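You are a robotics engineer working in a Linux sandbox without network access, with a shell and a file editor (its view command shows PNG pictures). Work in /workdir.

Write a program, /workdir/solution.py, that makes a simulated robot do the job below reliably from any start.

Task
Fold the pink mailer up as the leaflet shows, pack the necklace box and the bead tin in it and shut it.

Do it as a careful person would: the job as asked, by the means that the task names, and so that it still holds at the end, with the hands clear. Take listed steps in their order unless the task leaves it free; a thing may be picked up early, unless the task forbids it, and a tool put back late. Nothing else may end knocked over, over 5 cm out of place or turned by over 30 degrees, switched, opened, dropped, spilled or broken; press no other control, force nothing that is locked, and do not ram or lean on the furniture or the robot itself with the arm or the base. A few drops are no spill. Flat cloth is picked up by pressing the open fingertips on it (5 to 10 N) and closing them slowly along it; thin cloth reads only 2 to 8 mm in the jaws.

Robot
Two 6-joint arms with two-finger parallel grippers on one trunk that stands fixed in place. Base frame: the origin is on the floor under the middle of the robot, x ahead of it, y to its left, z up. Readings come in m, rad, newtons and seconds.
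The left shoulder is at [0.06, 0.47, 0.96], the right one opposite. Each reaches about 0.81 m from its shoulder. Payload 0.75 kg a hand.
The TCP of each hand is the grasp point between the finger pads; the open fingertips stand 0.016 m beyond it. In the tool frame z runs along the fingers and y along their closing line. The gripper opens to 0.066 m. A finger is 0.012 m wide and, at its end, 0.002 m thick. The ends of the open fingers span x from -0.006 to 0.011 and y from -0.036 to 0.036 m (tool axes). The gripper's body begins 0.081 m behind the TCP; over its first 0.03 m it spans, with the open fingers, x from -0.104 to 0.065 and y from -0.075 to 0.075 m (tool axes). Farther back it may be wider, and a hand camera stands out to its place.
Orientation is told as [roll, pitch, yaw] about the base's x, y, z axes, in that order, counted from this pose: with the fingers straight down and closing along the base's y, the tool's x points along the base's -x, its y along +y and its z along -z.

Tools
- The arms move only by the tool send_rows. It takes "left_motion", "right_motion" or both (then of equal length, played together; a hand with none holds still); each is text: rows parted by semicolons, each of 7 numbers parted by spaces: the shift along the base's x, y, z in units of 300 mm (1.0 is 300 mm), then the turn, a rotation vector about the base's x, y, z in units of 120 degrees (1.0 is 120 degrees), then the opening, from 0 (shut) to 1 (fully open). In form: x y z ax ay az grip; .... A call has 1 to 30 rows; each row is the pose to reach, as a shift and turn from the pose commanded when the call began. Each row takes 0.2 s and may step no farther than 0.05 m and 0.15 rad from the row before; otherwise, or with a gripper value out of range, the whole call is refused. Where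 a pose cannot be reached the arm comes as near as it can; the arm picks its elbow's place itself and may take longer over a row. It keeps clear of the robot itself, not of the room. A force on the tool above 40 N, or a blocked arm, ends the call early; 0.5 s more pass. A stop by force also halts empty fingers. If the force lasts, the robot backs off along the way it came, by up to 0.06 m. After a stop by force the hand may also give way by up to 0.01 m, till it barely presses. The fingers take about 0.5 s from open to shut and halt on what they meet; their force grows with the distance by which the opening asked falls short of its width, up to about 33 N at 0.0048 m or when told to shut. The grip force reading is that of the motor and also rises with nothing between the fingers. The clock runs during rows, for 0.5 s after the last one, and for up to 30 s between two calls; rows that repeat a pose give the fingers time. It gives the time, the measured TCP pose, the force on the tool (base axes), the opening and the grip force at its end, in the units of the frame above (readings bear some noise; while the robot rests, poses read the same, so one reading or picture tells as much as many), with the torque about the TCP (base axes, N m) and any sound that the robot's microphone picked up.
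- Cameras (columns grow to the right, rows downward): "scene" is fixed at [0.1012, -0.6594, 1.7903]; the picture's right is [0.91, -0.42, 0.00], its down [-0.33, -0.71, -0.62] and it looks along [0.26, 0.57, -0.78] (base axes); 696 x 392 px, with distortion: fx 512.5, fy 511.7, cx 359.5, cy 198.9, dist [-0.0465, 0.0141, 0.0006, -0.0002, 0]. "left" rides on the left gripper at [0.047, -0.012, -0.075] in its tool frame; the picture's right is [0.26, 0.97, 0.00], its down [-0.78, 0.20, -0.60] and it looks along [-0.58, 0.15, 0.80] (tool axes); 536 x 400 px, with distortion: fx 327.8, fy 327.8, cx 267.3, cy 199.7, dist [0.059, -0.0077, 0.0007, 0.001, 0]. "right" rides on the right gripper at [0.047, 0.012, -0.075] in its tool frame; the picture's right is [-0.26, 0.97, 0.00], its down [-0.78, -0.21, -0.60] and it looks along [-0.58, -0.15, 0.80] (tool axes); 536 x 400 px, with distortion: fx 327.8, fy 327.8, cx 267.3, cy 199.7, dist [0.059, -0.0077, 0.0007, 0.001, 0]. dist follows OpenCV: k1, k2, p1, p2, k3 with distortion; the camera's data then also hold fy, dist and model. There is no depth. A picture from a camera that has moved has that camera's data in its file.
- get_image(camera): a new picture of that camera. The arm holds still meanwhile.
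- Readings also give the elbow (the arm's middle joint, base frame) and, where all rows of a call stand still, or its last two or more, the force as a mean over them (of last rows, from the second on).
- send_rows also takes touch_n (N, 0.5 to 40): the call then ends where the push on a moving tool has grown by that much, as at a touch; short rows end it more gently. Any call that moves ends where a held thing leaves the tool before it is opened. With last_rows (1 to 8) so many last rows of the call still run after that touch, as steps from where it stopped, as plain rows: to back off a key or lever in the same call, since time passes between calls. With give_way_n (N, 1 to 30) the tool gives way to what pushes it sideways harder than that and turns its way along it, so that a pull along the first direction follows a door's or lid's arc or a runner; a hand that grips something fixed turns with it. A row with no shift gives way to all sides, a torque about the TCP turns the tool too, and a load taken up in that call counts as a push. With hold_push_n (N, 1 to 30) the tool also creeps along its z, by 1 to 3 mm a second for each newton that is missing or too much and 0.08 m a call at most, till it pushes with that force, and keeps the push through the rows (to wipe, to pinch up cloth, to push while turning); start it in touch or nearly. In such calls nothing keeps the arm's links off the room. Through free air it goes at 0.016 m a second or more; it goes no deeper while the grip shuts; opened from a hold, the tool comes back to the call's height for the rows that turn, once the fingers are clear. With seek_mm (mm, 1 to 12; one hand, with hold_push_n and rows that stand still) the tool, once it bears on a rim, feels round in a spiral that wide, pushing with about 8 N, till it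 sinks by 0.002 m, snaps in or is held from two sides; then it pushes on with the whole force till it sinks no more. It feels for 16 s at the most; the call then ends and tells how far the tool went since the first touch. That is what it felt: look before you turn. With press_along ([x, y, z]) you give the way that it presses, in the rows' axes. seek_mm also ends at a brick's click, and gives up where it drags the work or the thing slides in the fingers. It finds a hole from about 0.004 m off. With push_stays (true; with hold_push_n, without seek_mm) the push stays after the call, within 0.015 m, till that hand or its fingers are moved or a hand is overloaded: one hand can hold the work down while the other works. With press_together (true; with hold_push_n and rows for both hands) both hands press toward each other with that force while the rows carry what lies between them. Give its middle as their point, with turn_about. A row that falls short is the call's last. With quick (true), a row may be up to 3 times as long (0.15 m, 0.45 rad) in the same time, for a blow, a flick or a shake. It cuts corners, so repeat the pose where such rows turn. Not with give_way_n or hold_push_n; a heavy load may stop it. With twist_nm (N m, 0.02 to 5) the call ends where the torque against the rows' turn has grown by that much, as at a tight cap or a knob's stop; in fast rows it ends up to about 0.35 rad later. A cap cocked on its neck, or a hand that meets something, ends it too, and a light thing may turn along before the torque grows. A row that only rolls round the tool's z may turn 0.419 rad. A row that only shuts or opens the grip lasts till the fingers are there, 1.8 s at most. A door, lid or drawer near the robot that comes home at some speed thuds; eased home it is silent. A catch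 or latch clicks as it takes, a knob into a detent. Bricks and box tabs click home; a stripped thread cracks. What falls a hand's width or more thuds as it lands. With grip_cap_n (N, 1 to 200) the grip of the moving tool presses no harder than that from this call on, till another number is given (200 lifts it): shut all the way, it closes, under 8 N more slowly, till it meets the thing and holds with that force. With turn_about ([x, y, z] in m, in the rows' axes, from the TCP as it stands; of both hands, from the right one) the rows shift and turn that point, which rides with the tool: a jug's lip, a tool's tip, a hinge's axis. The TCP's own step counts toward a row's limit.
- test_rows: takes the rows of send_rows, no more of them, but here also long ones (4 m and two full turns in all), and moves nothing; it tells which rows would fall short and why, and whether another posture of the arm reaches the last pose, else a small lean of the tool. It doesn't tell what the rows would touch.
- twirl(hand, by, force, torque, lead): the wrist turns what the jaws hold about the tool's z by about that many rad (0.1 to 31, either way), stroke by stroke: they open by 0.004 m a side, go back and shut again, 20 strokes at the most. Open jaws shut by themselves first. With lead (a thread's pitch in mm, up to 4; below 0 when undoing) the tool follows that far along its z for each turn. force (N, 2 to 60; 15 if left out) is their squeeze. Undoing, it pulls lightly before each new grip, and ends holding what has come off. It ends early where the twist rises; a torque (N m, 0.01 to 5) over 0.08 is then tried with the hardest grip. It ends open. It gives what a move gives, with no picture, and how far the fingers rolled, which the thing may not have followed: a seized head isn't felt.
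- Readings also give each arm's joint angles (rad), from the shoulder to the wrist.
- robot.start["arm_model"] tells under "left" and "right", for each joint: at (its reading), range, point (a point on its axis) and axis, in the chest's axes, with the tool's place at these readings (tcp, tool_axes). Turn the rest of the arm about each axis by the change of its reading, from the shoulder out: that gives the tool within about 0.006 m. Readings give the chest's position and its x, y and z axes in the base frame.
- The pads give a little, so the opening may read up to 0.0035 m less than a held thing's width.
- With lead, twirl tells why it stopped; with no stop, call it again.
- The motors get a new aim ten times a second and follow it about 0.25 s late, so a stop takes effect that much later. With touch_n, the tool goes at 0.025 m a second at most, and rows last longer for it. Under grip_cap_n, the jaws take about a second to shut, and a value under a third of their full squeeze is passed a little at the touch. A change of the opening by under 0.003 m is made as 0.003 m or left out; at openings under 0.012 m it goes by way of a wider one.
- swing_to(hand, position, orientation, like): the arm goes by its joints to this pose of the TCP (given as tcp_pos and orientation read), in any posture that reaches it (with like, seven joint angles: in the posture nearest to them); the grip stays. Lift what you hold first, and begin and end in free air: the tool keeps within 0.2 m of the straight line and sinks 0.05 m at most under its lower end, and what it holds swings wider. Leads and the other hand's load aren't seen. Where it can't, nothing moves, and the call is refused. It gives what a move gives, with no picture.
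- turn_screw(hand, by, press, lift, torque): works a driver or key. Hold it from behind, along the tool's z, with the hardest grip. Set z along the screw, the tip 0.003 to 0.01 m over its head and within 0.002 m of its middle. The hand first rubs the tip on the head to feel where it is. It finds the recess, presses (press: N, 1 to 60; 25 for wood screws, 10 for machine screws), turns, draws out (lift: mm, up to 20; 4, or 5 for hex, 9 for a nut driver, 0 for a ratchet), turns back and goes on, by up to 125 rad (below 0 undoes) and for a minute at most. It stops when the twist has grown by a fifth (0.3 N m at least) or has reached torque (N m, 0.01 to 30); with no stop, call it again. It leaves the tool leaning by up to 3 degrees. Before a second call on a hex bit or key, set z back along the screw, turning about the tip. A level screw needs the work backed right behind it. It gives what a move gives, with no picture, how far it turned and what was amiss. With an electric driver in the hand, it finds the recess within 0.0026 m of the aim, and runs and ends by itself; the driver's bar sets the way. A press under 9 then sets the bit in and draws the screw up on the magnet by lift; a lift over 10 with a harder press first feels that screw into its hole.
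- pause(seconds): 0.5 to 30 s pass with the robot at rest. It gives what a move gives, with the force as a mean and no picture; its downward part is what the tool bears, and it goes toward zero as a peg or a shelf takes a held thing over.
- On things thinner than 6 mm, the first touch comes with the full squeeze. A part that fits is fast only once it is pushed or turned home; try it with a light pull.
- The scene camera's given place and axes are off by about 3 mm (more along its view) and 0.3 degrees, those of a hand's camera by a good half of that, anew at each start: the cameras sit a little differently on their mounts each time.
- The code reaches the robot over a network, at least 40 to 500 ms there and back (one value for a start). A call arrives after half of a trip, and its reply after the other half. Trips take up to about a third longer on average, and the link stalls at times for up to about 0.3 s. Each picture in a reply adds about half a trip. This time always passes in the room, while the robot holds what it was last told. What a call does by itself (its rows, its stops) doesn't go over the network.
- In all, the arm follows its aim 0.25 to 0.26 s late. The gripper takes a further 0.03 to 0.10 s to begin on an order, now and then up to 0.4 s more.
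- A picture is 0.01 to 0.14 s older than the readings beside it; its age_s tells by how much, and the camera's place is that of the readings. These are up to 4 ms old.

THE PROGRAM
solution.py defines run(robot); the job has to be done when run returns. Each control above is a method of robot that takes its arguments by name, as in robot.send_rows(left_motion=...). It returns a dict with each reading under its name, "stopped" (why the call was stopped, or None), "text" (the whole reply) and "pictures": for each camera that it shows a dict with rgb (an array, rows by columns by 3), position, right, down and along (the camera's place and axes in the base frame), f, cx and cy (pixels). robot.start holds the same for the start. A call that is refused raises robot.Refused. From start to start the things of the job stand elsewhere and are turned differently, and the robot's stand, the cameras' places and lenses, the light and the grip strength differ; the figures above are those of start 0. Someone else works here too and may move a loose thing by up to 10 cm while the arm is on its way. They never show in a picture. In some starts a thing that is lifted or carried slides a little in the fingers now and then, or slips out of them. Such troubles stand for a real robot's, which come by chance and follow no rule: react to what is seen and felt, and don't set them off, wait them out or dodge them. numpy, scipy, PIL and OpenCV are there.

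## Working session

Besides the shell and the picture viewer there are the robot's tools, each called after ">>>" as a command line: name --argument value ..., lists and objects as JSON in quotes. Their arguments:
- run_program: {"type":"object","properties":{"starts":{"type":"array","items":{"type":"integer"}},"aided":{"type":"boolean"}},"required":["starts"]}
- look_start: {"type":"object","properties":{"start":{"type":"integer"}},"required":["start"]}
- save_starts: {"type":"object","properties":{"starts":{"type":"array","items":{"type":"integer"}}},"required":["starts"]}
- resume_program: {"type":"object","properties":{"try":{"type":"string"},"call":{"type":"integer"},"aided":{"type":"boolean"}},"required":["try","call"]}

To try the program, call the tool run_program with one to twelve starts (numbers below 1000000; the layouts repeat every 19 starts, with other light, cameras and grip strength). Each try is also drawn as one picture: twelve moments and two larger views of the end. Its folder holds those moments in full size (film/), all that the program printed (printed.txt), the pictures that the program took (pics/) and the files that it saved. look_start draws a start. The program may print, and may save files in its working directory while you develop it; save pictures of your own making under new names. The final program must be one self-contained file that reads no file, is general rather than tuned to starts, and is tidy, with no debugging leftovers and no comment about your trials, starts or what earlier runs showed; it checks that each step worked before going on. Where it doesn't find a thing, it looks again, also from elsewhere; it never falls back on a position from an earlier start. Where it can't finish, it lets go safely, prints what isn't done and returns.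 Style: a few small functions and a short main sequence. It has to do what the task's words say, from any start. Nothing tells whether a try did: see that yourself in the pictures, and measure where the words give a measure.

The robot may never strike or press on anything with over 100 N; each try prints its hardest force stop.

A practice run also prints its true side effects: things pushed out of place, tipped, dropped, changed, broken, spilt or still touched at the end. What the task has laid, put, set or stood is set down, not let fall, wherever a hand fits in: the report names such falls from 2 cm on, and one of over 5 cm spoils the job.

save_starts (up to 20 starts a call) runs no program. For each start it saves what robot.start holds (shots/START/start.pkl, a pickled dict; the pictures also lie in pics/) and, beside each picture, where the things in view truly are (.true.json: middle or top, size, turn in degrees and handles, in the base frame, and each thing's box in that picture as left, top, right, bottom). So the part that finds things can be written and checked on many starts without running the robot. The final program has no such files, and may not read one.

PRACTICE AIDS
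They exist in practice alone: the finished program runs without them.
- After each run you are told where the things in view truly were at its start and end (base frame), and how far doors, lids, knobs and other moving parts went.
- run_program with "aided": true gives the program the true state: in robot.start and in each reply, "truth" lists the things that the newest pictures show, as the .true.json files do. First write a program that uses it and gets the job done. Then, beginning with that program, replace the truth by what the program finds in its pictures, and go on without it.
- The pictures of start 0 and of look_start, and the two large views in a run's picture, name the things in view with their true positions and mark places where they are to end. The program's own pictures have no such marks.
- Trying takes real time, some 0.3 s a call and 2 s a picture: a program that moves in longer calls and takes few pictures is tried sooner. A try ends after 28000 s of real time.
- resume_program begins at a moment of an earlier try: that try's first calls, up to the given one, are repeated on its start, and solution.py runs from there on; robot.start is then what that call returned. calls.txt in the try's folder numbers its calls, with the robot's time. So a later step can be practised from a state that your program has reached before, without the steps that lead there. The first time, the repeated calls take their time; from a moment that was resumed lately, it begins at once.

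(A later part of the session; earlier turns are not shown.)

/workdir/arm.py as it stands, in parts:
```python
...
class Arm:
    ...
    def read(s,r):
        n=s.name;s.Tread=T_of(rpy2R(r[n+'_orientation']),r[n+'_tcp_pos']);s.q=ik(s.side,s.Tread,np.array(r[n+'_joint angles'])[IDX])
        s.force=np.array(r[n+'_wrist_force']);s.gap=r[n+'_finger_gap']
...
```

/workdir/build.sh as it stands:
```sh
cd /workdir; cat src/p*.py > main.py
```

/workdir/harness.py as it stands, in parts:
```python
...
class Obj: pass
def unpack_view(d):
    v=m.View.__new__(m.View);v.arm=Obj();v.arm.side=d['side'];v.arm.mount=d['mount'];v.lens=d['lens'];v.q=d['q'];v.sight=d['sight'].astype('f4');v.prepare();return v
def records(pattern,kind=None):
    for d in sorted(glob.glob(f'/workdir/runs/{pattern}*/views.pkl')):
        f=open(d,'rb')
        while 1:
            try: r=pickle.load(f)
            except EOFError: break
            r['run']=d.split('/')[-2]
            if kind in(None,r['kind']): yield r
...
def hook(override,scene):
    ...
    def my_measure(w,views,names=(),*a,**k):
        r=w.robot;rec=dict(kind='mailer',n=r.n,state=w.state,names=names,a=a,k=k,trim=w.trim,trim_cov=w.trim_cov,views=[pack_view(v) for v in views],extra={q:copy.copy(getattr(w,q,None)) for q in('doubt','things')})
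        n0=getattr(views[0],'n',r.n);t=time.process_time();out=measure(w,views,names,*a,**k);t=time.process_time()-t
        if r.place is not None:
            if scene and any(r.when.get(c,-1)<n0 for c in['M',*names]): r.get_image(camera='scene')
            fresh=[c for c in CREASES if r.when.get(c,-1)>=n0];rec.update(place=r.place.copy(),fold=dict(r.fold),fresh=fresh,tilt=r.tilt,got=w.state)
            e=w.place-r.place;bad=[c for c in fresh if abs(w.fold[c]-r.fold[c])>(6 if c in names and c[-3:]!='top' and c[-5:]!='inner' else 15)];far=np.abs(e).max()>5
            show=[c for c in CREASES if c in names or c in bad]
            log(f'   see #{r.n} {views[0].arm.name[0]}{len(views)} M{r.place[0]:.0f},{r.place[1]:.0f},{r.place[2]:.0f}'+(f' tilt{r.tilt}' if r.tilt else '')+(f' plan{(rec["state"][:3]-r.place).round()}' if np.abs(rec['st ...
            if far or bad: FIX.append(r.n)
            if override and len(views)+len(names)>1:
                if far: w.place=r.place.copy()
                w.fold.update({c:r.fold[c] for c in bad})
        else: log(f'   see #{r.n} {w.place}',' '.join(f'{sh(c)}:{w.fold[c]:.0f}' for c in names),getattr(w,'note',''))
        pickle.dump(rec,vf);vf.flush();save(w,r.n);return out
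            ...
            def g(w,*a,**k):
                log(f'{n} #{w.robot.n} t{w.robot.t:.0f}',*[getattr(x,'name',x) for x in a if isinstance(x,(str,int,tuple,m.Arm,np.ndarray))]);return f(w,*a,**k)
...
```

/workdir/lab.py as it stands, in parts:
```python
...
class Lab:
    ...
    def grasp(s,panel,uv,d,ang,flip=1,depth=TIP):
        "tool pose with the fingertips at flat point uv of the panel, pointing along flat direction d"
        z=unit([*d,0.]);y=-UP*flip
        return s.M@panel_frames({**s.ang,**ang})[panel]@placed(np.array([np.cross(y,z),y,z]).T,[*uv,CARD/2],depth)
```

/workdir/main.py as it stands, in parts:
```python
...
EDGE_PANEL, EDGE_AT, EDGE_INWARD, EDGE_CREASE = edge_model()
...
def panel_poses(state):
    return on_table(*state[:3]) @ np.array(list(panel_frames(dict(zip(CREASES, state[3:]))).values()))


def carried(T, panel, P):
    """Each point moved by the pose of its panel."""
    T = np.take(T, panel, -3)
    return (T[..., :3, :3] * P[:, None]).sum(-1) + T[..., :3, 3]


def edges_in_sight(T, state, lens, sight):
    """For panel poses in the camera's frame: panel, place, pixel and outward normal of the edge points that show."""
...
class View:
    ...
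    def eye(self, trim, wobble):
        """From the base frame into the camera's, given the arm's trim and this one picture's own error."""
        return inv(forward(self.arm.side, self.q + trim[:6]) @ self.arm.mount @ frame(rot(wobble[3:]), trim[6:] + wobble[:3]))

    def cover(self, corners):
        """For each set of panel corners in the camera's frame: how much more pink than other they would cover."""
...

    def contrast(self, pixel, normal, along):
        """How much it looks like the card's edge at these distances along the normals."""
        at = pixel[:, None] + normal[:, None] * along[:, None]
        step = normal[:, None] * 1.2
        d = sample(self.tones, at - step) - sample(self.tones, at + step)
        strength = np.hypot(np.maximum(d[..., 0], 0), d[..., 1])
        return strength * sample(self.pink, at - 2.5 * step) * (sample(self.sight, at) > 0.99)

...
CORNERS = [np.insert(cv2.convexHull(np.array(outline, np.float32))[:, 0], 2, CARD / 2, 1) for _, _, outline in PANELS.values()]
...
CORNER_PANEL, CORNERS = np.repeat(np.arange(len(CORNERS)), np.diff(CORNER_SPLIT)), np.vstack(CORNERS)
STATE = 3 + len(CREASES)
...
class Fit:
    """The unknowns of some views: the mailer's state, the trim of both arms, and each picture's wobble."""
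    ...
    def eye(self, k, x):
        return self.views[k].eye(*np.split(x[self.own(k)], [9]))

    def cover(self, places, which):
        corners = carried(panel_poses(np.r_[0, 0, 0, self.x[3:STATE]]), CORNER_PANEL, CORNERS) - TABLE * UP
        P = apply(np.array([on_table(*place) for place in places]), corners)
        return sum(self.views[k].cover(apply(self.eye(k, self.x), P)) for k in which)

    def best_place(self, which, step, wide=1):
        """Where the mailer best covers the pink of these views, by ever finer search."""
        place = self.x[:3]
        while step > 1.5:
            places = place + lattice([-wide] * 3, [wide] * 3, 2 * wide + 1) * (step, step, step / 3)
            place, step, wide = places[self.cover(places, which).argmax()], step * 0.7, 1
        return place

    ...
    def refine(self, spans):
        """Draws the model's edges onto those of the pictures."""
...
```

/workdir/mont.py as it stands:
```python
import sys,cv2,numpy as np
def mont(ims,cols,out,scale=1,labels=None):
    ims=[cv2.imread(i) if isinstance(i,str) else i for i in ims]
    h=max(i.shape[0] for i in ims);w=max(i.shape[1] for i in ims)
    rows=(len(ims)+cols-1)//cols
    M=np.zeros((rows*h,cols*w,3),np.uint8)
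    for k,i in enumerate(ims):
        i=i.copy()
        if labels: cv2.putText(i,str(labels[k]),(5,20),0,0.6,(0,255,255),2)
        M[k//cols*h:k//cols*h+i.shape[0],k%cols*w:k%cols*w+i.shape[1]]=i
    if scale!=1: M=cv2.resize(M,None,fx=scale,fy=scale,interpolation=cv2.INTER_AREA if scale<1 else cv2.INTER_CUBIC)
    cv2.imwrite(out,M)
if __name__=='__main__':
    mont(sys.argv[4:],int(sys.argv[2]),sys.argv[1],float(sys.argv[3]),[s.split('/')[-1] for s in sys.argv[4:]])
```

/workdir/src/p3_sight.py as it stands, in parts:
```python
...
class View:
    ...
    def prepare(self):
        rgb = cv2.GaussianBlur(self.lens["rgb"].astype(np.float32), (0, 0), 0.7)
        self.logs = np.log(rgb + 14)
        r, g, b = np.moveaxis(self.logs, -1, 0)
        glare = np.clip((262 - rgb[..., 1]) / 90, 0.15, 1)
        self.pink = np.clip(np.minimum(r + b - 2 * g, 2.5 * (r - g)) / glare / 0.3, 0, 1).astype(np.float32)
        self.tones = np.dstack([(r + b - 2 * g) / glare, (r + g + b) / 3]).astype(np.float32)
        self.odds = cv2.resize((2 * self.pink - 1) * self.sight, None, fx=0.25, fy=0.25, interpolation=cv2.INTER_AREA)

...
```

```bash
cd /workdir && sed -n 330,600p src/p5_work.py; cat ov.py dry.py calls.py
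```

```text
        arm.set_grip(0)
        arm.go(on_ear(96), step=4)
        arm.go(on_ear(90))
        arm.let_go(0.6, 50)
        w.fold[wall] = 88.0
        w.look(arm, wall, ear)

    arm, wall, ear = w.left, WALL[end], ear_of(end, LEFT)
    repeat(f"the {wall} wall is not upright", lambda: w.fold[wall] > 84, pull)


# ------------------------------------------------------------------ side walls

def roll_way(w, side, forwards, flip):
    """One fingertip gets under the strip, raises it and rolls it in; the other comes down outside, and they close."""
    def behind(outer, top):
        return apply(panel_frames(strip_fold(side, outer, top))[part("inner", side)], (0, 210 * side, 0))[1:] * (side, 1)

    # each key: v and z of the inner fingertip, tilt, share of the lean towards the lid, gap
    keys = [(262, 45, 38, 0, 0), (242, 7, 38, 0, 0), (214, 9, 38, 0, 0), (202, 34, 38, 0, 0)]
    keys += [(*behind(outer, top), *rest) for outer, top, *rest in (
        (20, 25, 38, 0.15, 0), (45, 25, 32, 0.4, 15), (68, 27, 25, 0.65, 40), (88, 32, 16, 1, 66), (90, 42, 10, 1, 66),
        (90, 50, 8, 1, 60), (90, 58, 5, 1, 55), (90, 66, 2, 1, 48), (90, 72, 0, 1, 41))]
    keys += [(101 - gap, z, 0, 1, gap) for gap, z in ((38, 22), (34, 12), (26, 10), (18, 9), (11, 9))]
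    return [(w.M @ placed(astride(side, tilt, share * forwards, flip), (0, v * side, z), fingertip(-flip, gap)), gap / JAWS)
            for v, z, tilt, share, gap in keys]


def roll_in(w, side, make_room):
    """Raises a side wall and rolls its inner part in, until the tabs click."""
    def lifted():
        return edge_height(w, inner, (0, 229 * side)) > 12

    def plan(first, last):
        points = w.obstacles(arm, [outer, top, inner, ear_of(BACK, side), ear_of(FRONT, side)], above=70)
        option = easiest(arm, lambda *option: roll_way(w, side, *option)[first:last], product((24, 28, 34, 40), (1, -1)), points, 30)
        return option, roll_way(w, side, *option)

    arm, (outer, top, inner) = w.arm[side], strip_fold(side, 0, 0)
    repeat("a side wall is not lifted", lifted, lambda _: pry(w, arm, inner, (0, 229 * side), strip_fold(side, 12, 20)), 5)
    arm.contact = TIP
    if w.fold[outer] < 30:
        _, way = plan(0, 7 if make_room else None)
        w.travel(arm, *way[0])
        arm.reach(way[1])
        arm.go(way[2], step=5)
        arm.go(*way[3:7], step=8)
        arm.learn_lag()
        if make_room:
            arm.go(shifted(arm.aim, -20 * side * w.M[:3, 1] - 10 * UP), step=8)
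            w.robot.pause(seconds=8)
            arm.go(way[5], way[4], step=12)
            w.fold.update(strip_fold(side, 48, 18))
            w.look(arm, outer, top, inner, views=1)
            make_room()
    option, way = plan(4, None)
    if w.fold[outer] >= 30:
        w.travel(arm, *way[4])
        arm.go(*way[5:7], step=8)
    arm.go(*way[7:9], step=8)
    arm.learn_lag()
    arm.go(*way[9:13], step=4)
    arm.go(*way[13:], (way[-1][0], 0), step=3)
    seat_tabs(w, side, *option)
    w.fold.update(strip_fold(side, 90, 90))
    w.look(arm, outer, top, inner)


def seat_tabs(w, side, forwards, flip):
    """Slides down the wall with a light pinch, which draws the inner wall's tabs into their slots."""
    arm = w.arm[side]
    high, low = [w.M @ placed(astride(side, 0, forwards, flip), (0, 95 * side, z), TIP) for z in (42, 8)]
    for _ in range(2):
        arm.set_grip(0.3, grip_cap_n=200)
        arm.reach(high)
        arm.set_grip(0, grip_cap_n=11)
        arm.go(low, step=3)
        if arm.clicks:
            break
    arm.let_go(0.45, 95)


def press_top(w, side):
    """Lays the flank of the shut fingers on the wall's top and presses it level."""
    def way(u, forwards, flip):
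        return [w.M @ placed(astride(side, 30, forwards, flip), (u, 83 * side, z), TIP) for z in (90, 68, 54)]

    arm = w.arm[side]
    arm.contact = TIP
    points = w.obstacles(arm, list(strip_fold(side, 0, 0)), above=70)
    above, near, low = way(*easiest(arm, way, product((0, -15), (0, 15, 30), (1, -1)), points))
    w.travel(arm, above, 0)
    arm.reach(near)
    arm.go(low, step=3)
    arm.bear(18)
    w.robot.pause(seconds=4)
    arm.let_go(by=40)


def fold_side_wall(w, side, make_room=None):
    def stands():
        return w.arm[side].clicks and w.fold[part("outer", side)] > 80 and w.fold[part("top", side)] + w.fold[part("inner", side)] > 165

    w.arm[side].clicks = 0
    repeat(f"the {HAND_NAME[side]} wall is not rolled in", stands, lambda _: roll_in(w, side, make_room), 3)
    press_top(w, side)


# ------------------------------------------------------------------ packing

SPOT = {BOX: (5, -29), TIN: (10, 33)}


def is_packed(w, name):
    a, b, _ = SIZE[name]
    return (np.abs(apply(inv(w.M), w.things[name][:3, 3])[:2]) < (64 - a / 2, 90 - b / 2)).all()


def pack_once(w, name):
    def way(grasp_turn, spot_turn, tilt, roll):
        grasp = placed(lean(0, tilt, roll), (2, 0, 6), TIP)
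        A, B = w.things[name] @ frame(turn(UP, grasp_turn)) @ grasp, w.M @ frame(turn(UP, spot_turn), (*SPOT[name], CARD)) @ grasp
        return [A, *[shifted(blend(A, B, t), 80 * UP) for t in np.linspace(0, 1, 6)], B]

    def plan():
        turns = ((0, 180), (0,)) if name == BOX else (range(0, 360, 30), (-30, 0, 20, 40))
        return way(*easiest(arm, way, product(*turns, (14, 20, 26, 32), (0, 180)), w.obstacles(arm, [name, BOARD], above=15), 58,
                            lambda grasp_turn, spot_turn, tilt, roll: tilt / 20))

    arm = w.right
    arm.contact = TIP
    w.travel(arm, shifted(plan()[0], 55 * UP), 1)
    if not w.notice(View(arm), name, w.where(name), 25):
        return
    grasp, *across, spot = plan()
    w.travel(arm, shifted(grasp, 25 * UP))
    arm.reach(grasp)
    arm.set_grip(0, grip_cap_n=12)
    if arm.gap > 40:
        arm.reach(*across)
    if arm.gap > 40:
        arm.reach(shifted(spot, 15 * UP), step=10)
        arm.go(shifted(spot, -2 * UP), step=4)
        w.things[name] = spot @ inv(grasp) @ w.things[name]
    arm.set_grip(min(1, (arm.gap + 8) / JAWS), grip_cap_n=200)
    arm.go(shifted(arm.aim, 80 * UP), step=10)


def pack(w, name):
    def attempt(_):
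        pack_once(w, name)
        w.find(name, w.where(name), (w.where(BOARD) + w.place[:2]) / 2, w.where(BOARD))

    w.find(name, w.where(BOARD))
    repeat(f"the {name} is not packed", lambda: is_packed(w, name), attempt, 5)


# ------------------------------------------------------------------ flap, wings and lid

def swing_by_grip(w, arm, name, make_pose, options, peak, skip):
    """Grips a panel of the upright lid and swings it about its crease."""
    def way(*option):
        return [make_pose(angle, *option) for angle in np.linspace(w.fold[name], peak, 11)]

    arm.contact = TIP
    poses = way(*easiest(arm, lambda *option: way(*option)[::2], options, w.obstacles(arm, skip, above=20)))
    w.approach(arm, poses[0], 0.6, 60)
    arm.set_grip(0)
    if arm.gap > 1:
        arm.go(*poses[1:])
        w.robot.pause(seconds=10)
        arm.go(*poses[-2:5:-1])
        w.fold[name] += 0.6 * (peak - w.fold[name])
    arm.let_go(0.5, 65)


def fold_flap(w):
    def on_flap(angle, degrees, flip):
        return on_card(w.panel("flap", {"flap": angle, "lid": w.fold["lid"] - 4}), (278, 68), slant(degrees, BACK, LEFT), flip)

    def bend(_):
        swing_by_grip(w, w.left, "flap", on_flap, product((0, 15, 30), (1, -1)), 145, ["flap", "lid", "left_wing"])
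        w.fold["left_wing"] = -12.0
        w.look(w.left, "flap", "lid", "left_wing")

    repeat("the flap is not folded", lambda: w.fold["flap"] > 70, bend, 3)


def crimp_way(w, side, peak, tilt, roll):
    """One finger sweeps the wing round while the other passes behind the lid; at the end they squeeze the fold."""
    way = []
    for angle in np.linspace(w.fold[part("wing", side)] - 18, peak, 13):
        c, s = np.cos(np.radians(angle)), np.sin(np.radians(angle))
        ahead = 30 * s + np.interp(angle, (0, 90, 150), (-6, 0, 3))
        behind = min(ahead, np.interp(angle, (120, peak), (-8, 0)))
        at = apply(w.panel("lid"), (157, side * (86.7 + 30 * c + 2 * s), (ahead + behind) / 2))
        way.append((placed(w.M[:3, :3] @ lean(-90 * side, tilt, roll), at, TIP), (ahead - behind) / JAWS))
    return way


def fold_wing(w, side):
    """Twists a wing clear over the side wall, with the lid held back, then crimps it far over."""
    def on_wing(angle, u, degrees, flip):
        lid = np.interp(angle - w.fold[wing], (0, 15), (w.fold["lid"], -6))
        return on_card(w.panel(wing, {wing: angle, "lid": lid}), (u, 121 * side), slant(degrees, BACK, side), flip)

    def twist(_):
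        swing_by_grip(w, arm, wing, on_wing, product((175, 195), (10, 25, 40, 55), (1, -1)), 70, [wing])
        w.look(arm, wing, "lid", views=1)

    def crimp(attempt):
        repeat(f"the {wing} is not turned in", lambda: w.fold[wing] > 28, twist, 3)
        option = easiest(arm, lambda *option: crimp_way(w, side, 155, *option)[::4], product((45, 55, 65, 75), (0, 180)),
                         w.obstacles(arm, [wing, "lid"], above=20), 30, lambda tilt, roll: -tilt / 3)
        way = crimp_way(w, side, 155 + 4 * attempt, *option)
        w.approach(arm, *way[0])
        for k in range(1, len(way), 4):
            arm.go(*way[k:k + 4], step=6)
            arm.learn_lag()
        w.robot.pause(seconds=10)
        arm.go(*way[-2:4:-1], backed(way[5][0], 60), step=10)
        w.fold[wing] = 90.0
        w.look(arm, wing, "lid", "flap")

    arm, wing = w.arm[side], part("wing", side)
    repeat(f"the {wing} is not folded", lambda: w.fold[wing] > 83, crimp, 3)


def wedge_way(w, flip):
    """The jaws sit astride the fold between lid and flap, close it to a wedge and take it down into the box."""
    way, lid, flap = [], w.fold["lid"], w.fold["flap"]
    keys = [(lid, angle, 28) for angle in np.linspace(flap, 120, 5)]
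    for lid, flap, depth in keys + [(angle, 120, np.interp(angle, (60, 78), (28, 23))) for angle in np.linspace(lid, 78, 9)[1:]]:
        fold = {"back": 90, "lid": lid, "flap": flap}
        a, ridge = apply(w.panel("lid", fold), [(244 - depth, 0, 0), (244, 0, 0)])
        b = apply(w.panel("flap", fold), (244 + depth, 0, 0))
        y, z = flip * unit(b - a), unit((a + b) / 2 - ridge)
        way.append((placed(np.array([np.cross(y, z), y, z]).T, (a + b) / 2, TIP), min(1, np.linalg.norm(b - a) / JAWS)))
    return way


def on_lid(w, flip, angle, tilt, gap):
    """One fingertip on the lid near its front, the other ahead of the box."""
    R = max((lean(0, tilt, roll) for roll in (90, -90)), key=lambda R: -flip * R[0, 1])
    at = apply(w.panel("lid", {"back": 90, "lid": angle}), (216, 0, 0))
    return placed(w.M[:3, :3] @ R, at, fingertip(-flip, gap)), gap / JAWS


def shut_lid(w):
    def shut(_):
        flip, = easiest(arm, lambda flip: wedge_way(w, flip), [(1,), (-1,)], w.obstacles(arm, ["flap", "lid", "left_wing", "right_wing"], above=20))
        if w.fold["lid"] < 66:
            way = wedge_way(w, flip)
            w.approach(arm, way[0][0], 1, 50)
            arm.go(*way, step=8)
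            arm.go(*[on_lid(w, flip, *key) for key in ((78, 32, 36), (79, 22, 46), (80, 15, 58))], step=4, swing=3)
        else:
            w.approach(arm, *on_lid(w, flip, w.fold["lid"] - 5, 15, 60))
        arm.go(*[on_lid(w, flip, angle, 15, 60) for angle in (85, 90, 94)], step=4)
        arm.go((arm.aim, None, -8 * UP))
        w.robot.pause(seconds=12)
        arm.let_go()
        w.fold.update(lid=90.0, flap=90.0)
        w.look(arm, "lid", "flap")

    arm = w.left
    arm.contact = TIP
    repeat("the lid is not shut", lambda: w.fold["lid"] > 86, shut, 3)
"""ov.py run/start:n ... : records with the recorded fit drawn over them"""
import sys
from harness import *
from mont import mont
def draw(v,eye,state,col=(0,255,0),im=None):
    if im is None: im=v.lens['rgb'][...,::-1].copy();im[v.sight<.5]//=2
    e=edges_in_sight(eye@panel_poses(state),state,v.lens,v.sight)
    for p in e[2]: cv2.circle(im,(int(round(p[0]*8)),int(round(p[1]*8))),7,col,-1,cv2.LINE_AA,3)
    return im
if __name__=='__main__':
    ims=[];lab=[]
    for a in sys.argv[3:]:
        run,n=a.split(':');r=[r for r in records(run+'/../'+run if 0 else run,'mailer') if r['n']==int(n) or r['n']+1==int(n)]
        r=[x for x in r if x['run'].endswith(run.split('_')[-1]) or '_' not in run][0]
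        for d in r['views'][:4]:
            v=unpack_view(d);ims.append(draw(v,v.eye(r['trim'][9*(d['side']<0):][:9],np.zeros(6)),r['got']));lab.append(a)
    mont(ims,int(sys.argv[1]),'v/a.png',float(sys.argv[2]),lab)
"""Dry run on an ideal robot: finds bugs, unreachable poses and near misses."""
import sys,os,pickle,inspect,time,traceback
import main as m
from main import *
from lay import layout
np.set_printoptions(precision=1,suppress=True,linewidth=220)
def stack(): return [f.function for f in inspect.stack(0)]
class Fake:
    Refused=KeyError
    def __init__(s,d):
        s.start=d;s.st={k:v for k,v in d.items() if k!='pictures'};s.n=0;s.t=0;s.warn={};s.sent={}
    def put(s,name,T,grip):
        side=1 if name=='left' else -1;q=joints_for(side,T);q=q+sag(q);T=forward(side,q)
        s.st.update({name+'_tcp_pos':T[:3,3]/1e3,name+'_orientation':Rotation.from_matrix(T[:3,:3]@DOWN_TOOL).as_euler('xyz'),name+'_joint angles':np.insert(q,2,0),name+'_elbow':(shoulder(side)+rot(-side*q[0]*UP)@rot(q[1]*ACROSS)@UPPER_ARM)/1e3})
        if grip is not None:
            S=stack();g=grip*66
            if grip==0: g=50 if 'pack_once' in S else 8.5 if 'pinch_wall' in S or 'carry' in S else 2
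            s.st[name+'_finger_gap']=g/1e3
    def reply(s,text=''): s.n+=1;return {**s.st,'stopped':None,'text':text}
    def note(s,what,v):
        S=[f for f in stack() if f in m.__dict__ and f not in('run','repeat') or f in('travel','look')][::-1];k=(what,'/'.join(S[1:4]));s.warn[k]=min(s.warn.get(k,99),round(float(v),2))
    def swing_to(s,hand,position,orientation,like):
        T=s.sent[hand]=frame(Rotation.from_euler('xyz',orientation).as_matrix()@DOWN_TOOL,np.array(position)*1e3);s.put(hand,T,None);return s.reply()
    def send_rows(s,**k):
        name='left' if 'left_motion' in k else 'right';A=s.sent[name];a=getattr(s.w,name);Ts=[]
        for row in k[name+'_motion'].split(';'):
            x=np.array(row.split(),float);Ts.append(frame(rot(x[3:6]*np.radians(120))@A[:3,:3],A[:3,3]+x[:3]*300));s.t+=.2
        s.t+=.8;s.sent[name]=Ts[-1];Ts=np.array(Ts);q=joints_for(a.side,Ts)
        if slack(q).min()<0: s.note(name[0]+' slack q%d'%np.minimum(q-Q_LOW,Q_HIGH-q).min(0).argmin(),slack(q).min())
        b=body_room(Ts,np.vstack(a.other.parts())).min()
        if b<4: s.note(name[0]+' body',b)
        if 'travel' in stack():
            b=min(clearance(Ts,s.w.obstacles(a),a.gap).min(),99)
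            if b<5: s.note(name[0]+' travel',b)
        s.put(name,Ts[-1],x[6]);return s.reply('click' if 'seat_tabs' in stack() else '')
    def pause(s,seconds): s.t+=seconds;return s.reply()
    def get_image(s,camera):
        a=getattr(s.w,camera);C=a.read@a.mount
        return {**s.reply(),'pictures':{camera:{**s.start['pictures'][camera],'position':C[:3,3]/1e3,'right':C[:3,0],'down':C[:3,1],'along':C[:3,2]}}}
if os.environ.get('V'):
    ez=m.easiest
    def easiest(arm,make_way,options,points,gap=0,dislike=lambda *o:0):
        o=ez(arm,make_way,options,points,gap,dislike);T=poses_of(make_way(*o))
        print('  ',[f for f in stack() if f in m.__dict__][1],arm.name,o,'cost %.0f+%.0f slack %.2f body %.0f stand %.0f finger %.0f'%(way_cost(arm,make_way(*o),points,gap),dislike(*o),slack(joints_for(arm.side,T)).min(),body_room(T,points).min(),body_room(T,STAND_EDGE).min(),finger_room(T,points,gap).min()));return o
    m.easiest=easiest
def dry(s):
    d=pickle.load(open(f'/workdir/shots/{s}/start.pkl','rb'));L=layout(s);r=Fake(d);w=r.w=Bench(r)
    P=lambda t,z:on_table(t['centre'][0]*1e3,t['centre'][1]*1e3,t['yaw']+90,z);T={BOX:P(L[BOX],8),TIN:P(L[TIN],8)};T[BOARD]=on_table(*(.61*T[BOX][:2,3]+.39*T[TIN][:2,3]),L[TIN]['yaw']+90)
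    def measure(w,views,names=(),*a,**k):
        if 'survey' in stack(): t=L['pink mailer'];w.place=np.array([t['centre'][0]*1e3,t['centre'][1]*1e3,t['yaw']+90])
        if 'raise_end_wall' in stack() and w.fold['front']>80: w.fold.update(front=82,left_front_ear=-20)
        w.fold={k:np.float64(v) for k,v in w.fold.items()};return True
    Bench.touched=lambda *a:0
    def notice(w,v,name,*a): w.things.setdefault(name,T[name]);return True
    Bench.measure,Bench.notice=measure,notice;t=time.time();res='ok';places=[]
    try:
        for name,f in STEPS: f(w);places.append(w.place.round().astype(int).tolist())
        clear_hands(w)
    except Unfinished as e: res=f'FAIL {name} {e}'
    print(s,res,r.n,f't{r.t:.0f} cpu{time.time()-t:.0f}',*places[1:6]);print('   ',*[f'{k[0]} {k[1]} {v};' for k,v in r.warn.items()],flush=True)
for s in (map(int,sys.argv[1:]) if sys.argv[1:] else range(19)): dry(s)
"""calls.py run a b: tool tip (true estimate) after each call"""
import sys,glob,pickle
from main import *
np.set_printoptions(precision=1,suppress=True,linewidth=220)
d=glob.glob(f'runs/{sys.argv[1]}*')[0];a,b=map(int,sys.argv[2:4]);f=open(d+'/calls.pkl','rb')
S=sorted((int(p.split('_')[-1][:-4]),p) for p in glob.glob(d+'/st_[0-9]*.pkl'));st=pickle.load(open(([p for n,p in S if n<=a] or [S[0][1]])[-1],'rb'));M=on_table(*st['rec']['place'])
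while 1:
    try:n,name,kw,r=pickle.load(f)
    except EOFError:break
    if a<=n<=b:
        h='left' if 'left_motion' in kw else 'right' if 'right_motion' in kw else None
        if not h: print(n,name,kw);continue
        s=1 if h=='left' else -1;R=frame(Rotation.from_euler('xyz',r[h+'_orientation']).as_matrix()@DOWN_TOOL,np.array(r[h+'_tcp_pos'])*1e3);T=forward(s,joints_for(s,R)+st[h]['offset']);g=r[h+'_finger_gap']*1e3
        print(n,h[0],kw[h+'_motion'].count(';')+1,apply(inv(M)@T,fingertip(1,g)),apply(inv(M)@T,fingertip(-1,g)),round(g,1),r[h+'_wrist_force'],r['stopped'] or '')
```

View /workdir/v/a.png

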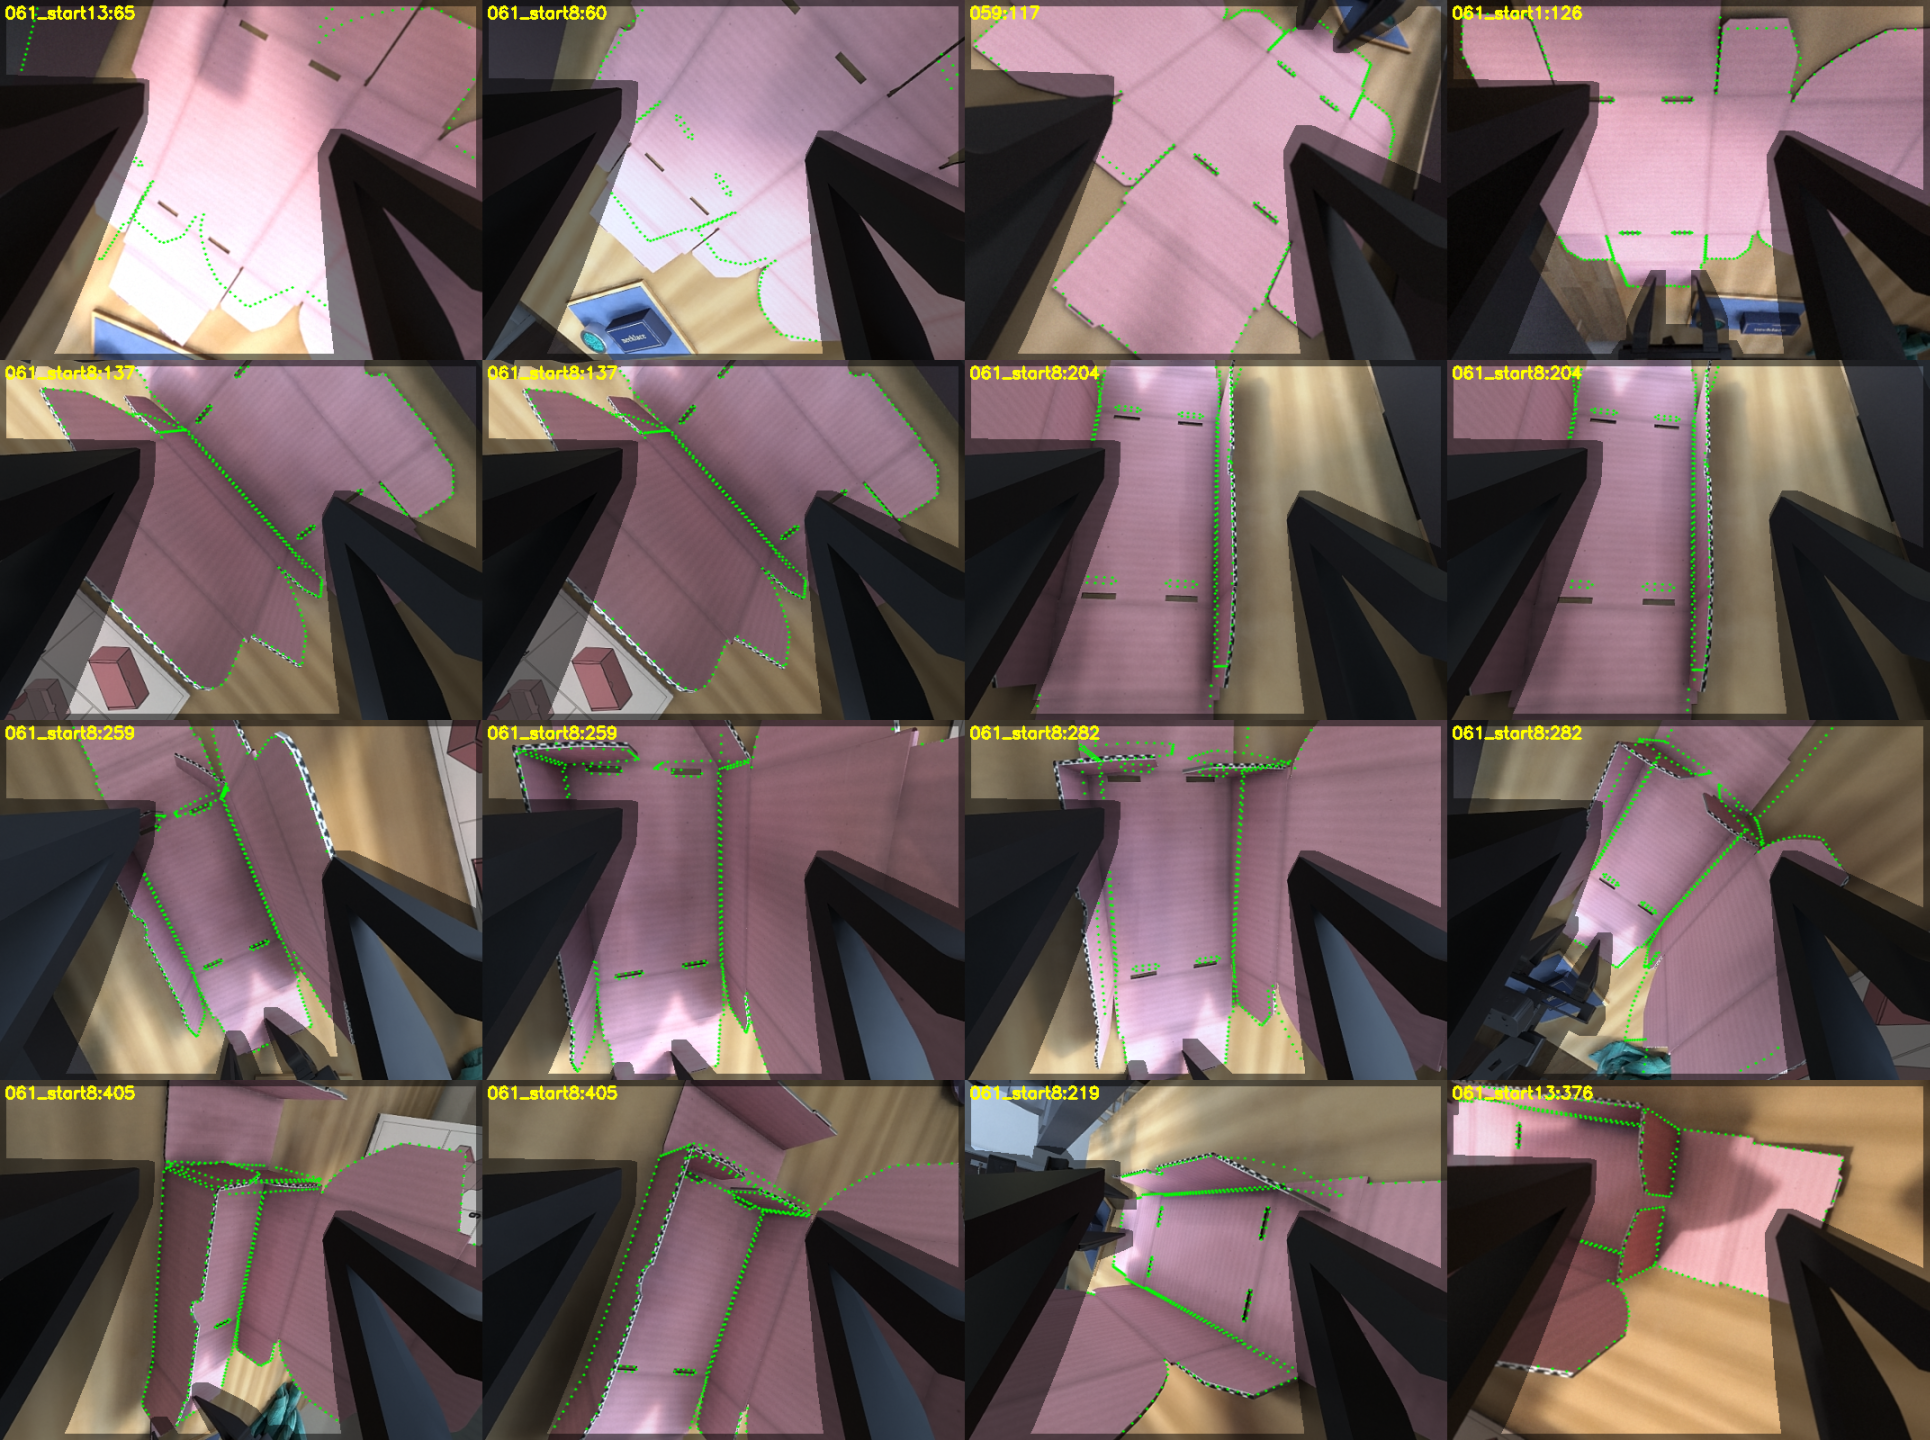

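```bash
cd /workdir && cat runs/061_start13/dev.txt | cut -c1-220 | head -100
```

```text
== stage 0 finding the things #0 t0 real0
   see #3 l1 M346,279,18 plan[ 34. -79. -18.] e[-4.2 -7.9  0.5]*  
   see #48 l10 M346,279,18 plan[-4. -8.  1.] e[0.4 1.8 0.4]  
   spot #51 board True [408. -49. 740.] [-1.  2.  0.] 1
== stage 1 the back wall #51 t110 real89
drag #51 t110 (320, 130, 0)
   touch left miss 1.7
   see #65 l1 M310,241,8 plan[-0. 19. -7.] e[-117.6   11.3   -4.5]*  
   touch left miss -0.0
   see #76 l1 M415,289,-5 plan[-100.   12.    5.] e[0.3 3.1 0.3]  
   touch left miss -0.2
   see #88 l1 M338,267,-2 plan[-16.  -2.   2.] e[1.6 2.2 0.3]  
   touch left miss 0.1
   see #100 l1 M322,268,-1 plan[-2.  4.  1.] e[0.9 2.6 0.8]  
hold_flat #100 t206 25
   touch right miss -0.5
   see #111 l1 M318,268,0 plan[ 5.  3. -0.] e[1.7 2.5 0.1]  
raise_end_wall #111 t223 1
pry #111 t223 left left_back_ear (80, 152)
   see #126 l1 M319,266,-1 plan[1. 4. 1.] e[1.5 3.9 0.7] Lbe:0?(15) 
   see #156 l2 M315,268,0 plan[ 6.  2. -0.] e[1.9 3.6 0.2] back:85(85) Lbe:0?(4) Rbe:-9(-30)* 
== stage 2 the front wall #158 t332 real366
drag #158 t332 (405, 130, -3)
   !! 164 ['stopped in row 4 (left hand): the force on the tool passed its limit at 40 N (the readings are from after the stop); the commanded pose is now the mea']
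   touch left miss -0.2
   see #172 l1 M386,291,-3 plan[16. 16.  0.] e[ 0.8  2.1 -0.1]  
   touch left miss 0.1
   see #186 l1 M405,305,-3 plan[2. 9. 0.] e[ 1.   2.8 -0.2]  
hold_flat #186 t377 -25
   touch right miss -0.2
   see #196 l1 M402,303,-3 plan[ 4.  5. -0.] e[1.  2.5 0.3]  
raise_end_wall #196 t391 -1
pry #196 t391 left left_front_ear (-80, 152)
   see #216 l1 M399,301,-3 plan[4. 5. 0.] e[1.  3.7 1.1] Lfe:19(19) 
   see #247 l2 M401,304,-4 e[1.9 2.4 0.3] front:89(89) Lfe:3(2) Rfe:-16(-16) 
== stage 3 the left side #247 t489 real561
fold_ear #247 t489 -1 1
   see #265 l2 M401,304,-4 e[0.7 1.6 0.3] front:75(78) Lfe:88(89) 
fold_ear #265 t539 1 1
   see #288 l2 M401,304,-4 e[0.  1.1 0.5] back:68(68) Lbe:3?(90) 
square_wall #288 t597 1
   see #311 l2 M399,304,-3 e[ 0.7  3.1 -0.1] back:85(85) Lbe:3?(87) 
square_wall #311 t629 -1
   see #335 l2 M403,303,-4 plan[-3.  4.  1.] e[1.8 2.4 0.1] front:89(89) Lfe:88(89) 
roll_in #335 t665 1
pry #335 t665 left left_inner (0, 229)
   see #355 l1 M401,303,-4 e[2.4 2.3 0.8] Lo:0(2) Lt:4(1) Li:0?(3) 
pry #355 t705 left left_inner (0, 229)
   see #376 l1 M401,303,-4 e[-0.1  3.4  0.5] Lo:0?(5) Lt:6(3) Li:1(2) 
seat_tabs #389 t767 1 24 1
   see #413 l2 M396,304,-3 plan[ 5.  2. -0.] e[3.5 1.7 0.7] Lo:90(90) Lt:79(82) Li:100(97) 
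roll_in #413 t803 1
pry #413 t803 left left_inner (0, 229)
   see #435 l1 M396,304,-3 e[ 22.8  18.3 -56.8]* Lo:90(6)* Lt:79(10)* Li:100(10)* 
pry #435 t846 left left_inner (0, 229)
   see #453 l1 M396,304,-3 e[  -3.3 -100.4    0.1]* Lo:90(5)* Lt:79(12)* Li:100(12)* 
pry #453 t882 left left_inner (0, 229)
   see #469 l1 M396,304,-3 e[ -1.3 -95.7   0.9]* Lo:90(5)* Lt:79(17)* Li:100(17)* 
pry #469 t916 left left_inner (0, 229)
   see #487 l1 M396,304,-3 e[  -0.7 -101.9    1. ]* Lo:90(0)* Lt:79(18)* Li:100(17)* 
pry #487 t953 left left_inner (0, 229)
   see #504 l1 M396,304,-3 e[-62.8 -83.  -26.6]* Lo:90(5)* Lt:79(11)* Li:100(11)* 
== end FAIL the left side: a side wall is not lifted #504 t986 real1177
   peek end #505 M[396. 304.  -3.] tilt0 front:89? back:85? Lfe:90 Lbe:90? Lo:90 Lt:79 Li:100 Rfe:-16 Rbe:-8
```

```bash
cd /workdir
ls runs | tail -12; cat > t8.py <<'EOF'
from harness import *
import time
R=[r for r in records('0[56]','mailer') if 'place' in r]
from collections import Counter
print(Counter(r['run'] for r in R))
r=[r for r in R if r['run']=='061_start8' and r['n'] in(259,260)][0]
V=[unpack_view(d) for d in r['views']]
f=Fit(V,r['state'],np.r_[60,60,20,[3]*16],r['trim'],r['trim_cov'])
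def tm(name,g,n=20):
    t=time.time()
    for _ in range(n): g()
    print(name,(time.time()-t)/n*1e3,'ms')
tm('poses',lambda:panel_poses(f.x));tm('eye',lambda:f.eye(0,f.x))
T=f.eye(0,f.x)@panel_poses(f.x)
tm('edges',lambda:edges_in_sight(T,f.x[:STATE],V[0].lens,V[0].sight))
e=edges_in_sight(T,f.x[:STATE],V[0].lens,V[0].sight);print(len(e[0]),len(EDGE_AT))
tm('contrast',lambda:V[0].contrast(*e[2:],np.array([-1,0,1.])))
tm('cover',lambda:V[0].cover(carried(T,CORNER_PANEL,CORNERS)[None]))
tm('refine',lambda:f.refine((5,)),5);tm('best',lambda:f.best_place([0,1],25,5),2)
r=[r for r in R if r['run']=='061_start13' and r['n'] in(65,66)][0];im=r['views'][0]['lens']['rgb']
for p in((330,200),(300,280),(250,230),(380,280),(340,320),(200,300),(350,110),(260,500)): print(p,im[p])
EOF
python3 t8.py
```

```text
052_start10
053_start10
054_start10
055_start10
056_start10
057_start2
058_start2
059_start2
060_start2
061_start1
061_start13
061_start8
Counter({'061_start13': 26, '059_start2': 24, '061_start8': 23, '061_start1': 13, '057_start2': 6})
poses 0.4824995994567871 ms
eye 0.17663240432739258 ms
edges 1.6512036323547363 ms
393 1027
contrast 0.24431943893432617 ms
cover 0.15648603439331055 ms
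refine 28.84531021118164 ms
best 270.76685428619385 ms
(330, 200) [255 255 255]
(300, 280) [255 238 254]
(250, 230) [253 238 253]
(380, 280) [254 243 194]
(340, 320) [254 252 254]
(200, 300) [254 227 239]
(350, 110) [255 242 182]
(260, 500) [40 36 32]
```

```bash
cd /workdir && cp -r src old/src_ctx7 && python3 - <<'EOF'
import re
p='src/p3_sight.py';s=open(p).read()
s=s.replace("""        self.pink = np.clip(np.minimum(r + b - 2 * g, 2.5 * (r - g)) / glare / 0.3, 0, 1).astype(np.float32)
""","""        blown = np.clip((rgb.min(-1) - 228) / 20, 0, 0.8)
        self.pink = np.clip(np.minimum(r + b - 2 * g, 2.5 * (r - g)) / glare / 0.3, blown, 1).astype(np.float32)
""")
open(p,'w').write(s)
EOF
sh build.sh; cat > t8.py <<'EOF'
from harness import *
from mont import mont
R=[r for r in records('0[56]','mailer') if 'place' in r]
rng=np.random.default_rng(1);ims=[]
for k in [30,33,38,45,50,55,57,62,70,76]:
    v=unpack_view(R[k]['views'][0]);ims+=[v.lens['rgb'][...,::-1].copy(),np.dstack([(v.pink*255*(.3+.7*v.sight)).astype('u1')]*3)]
mont(ims,4,'v/a.png',.8,[str(i) for i in range(len(ims))])
EOF
python3 t8.py
```

```text
(no output)
```

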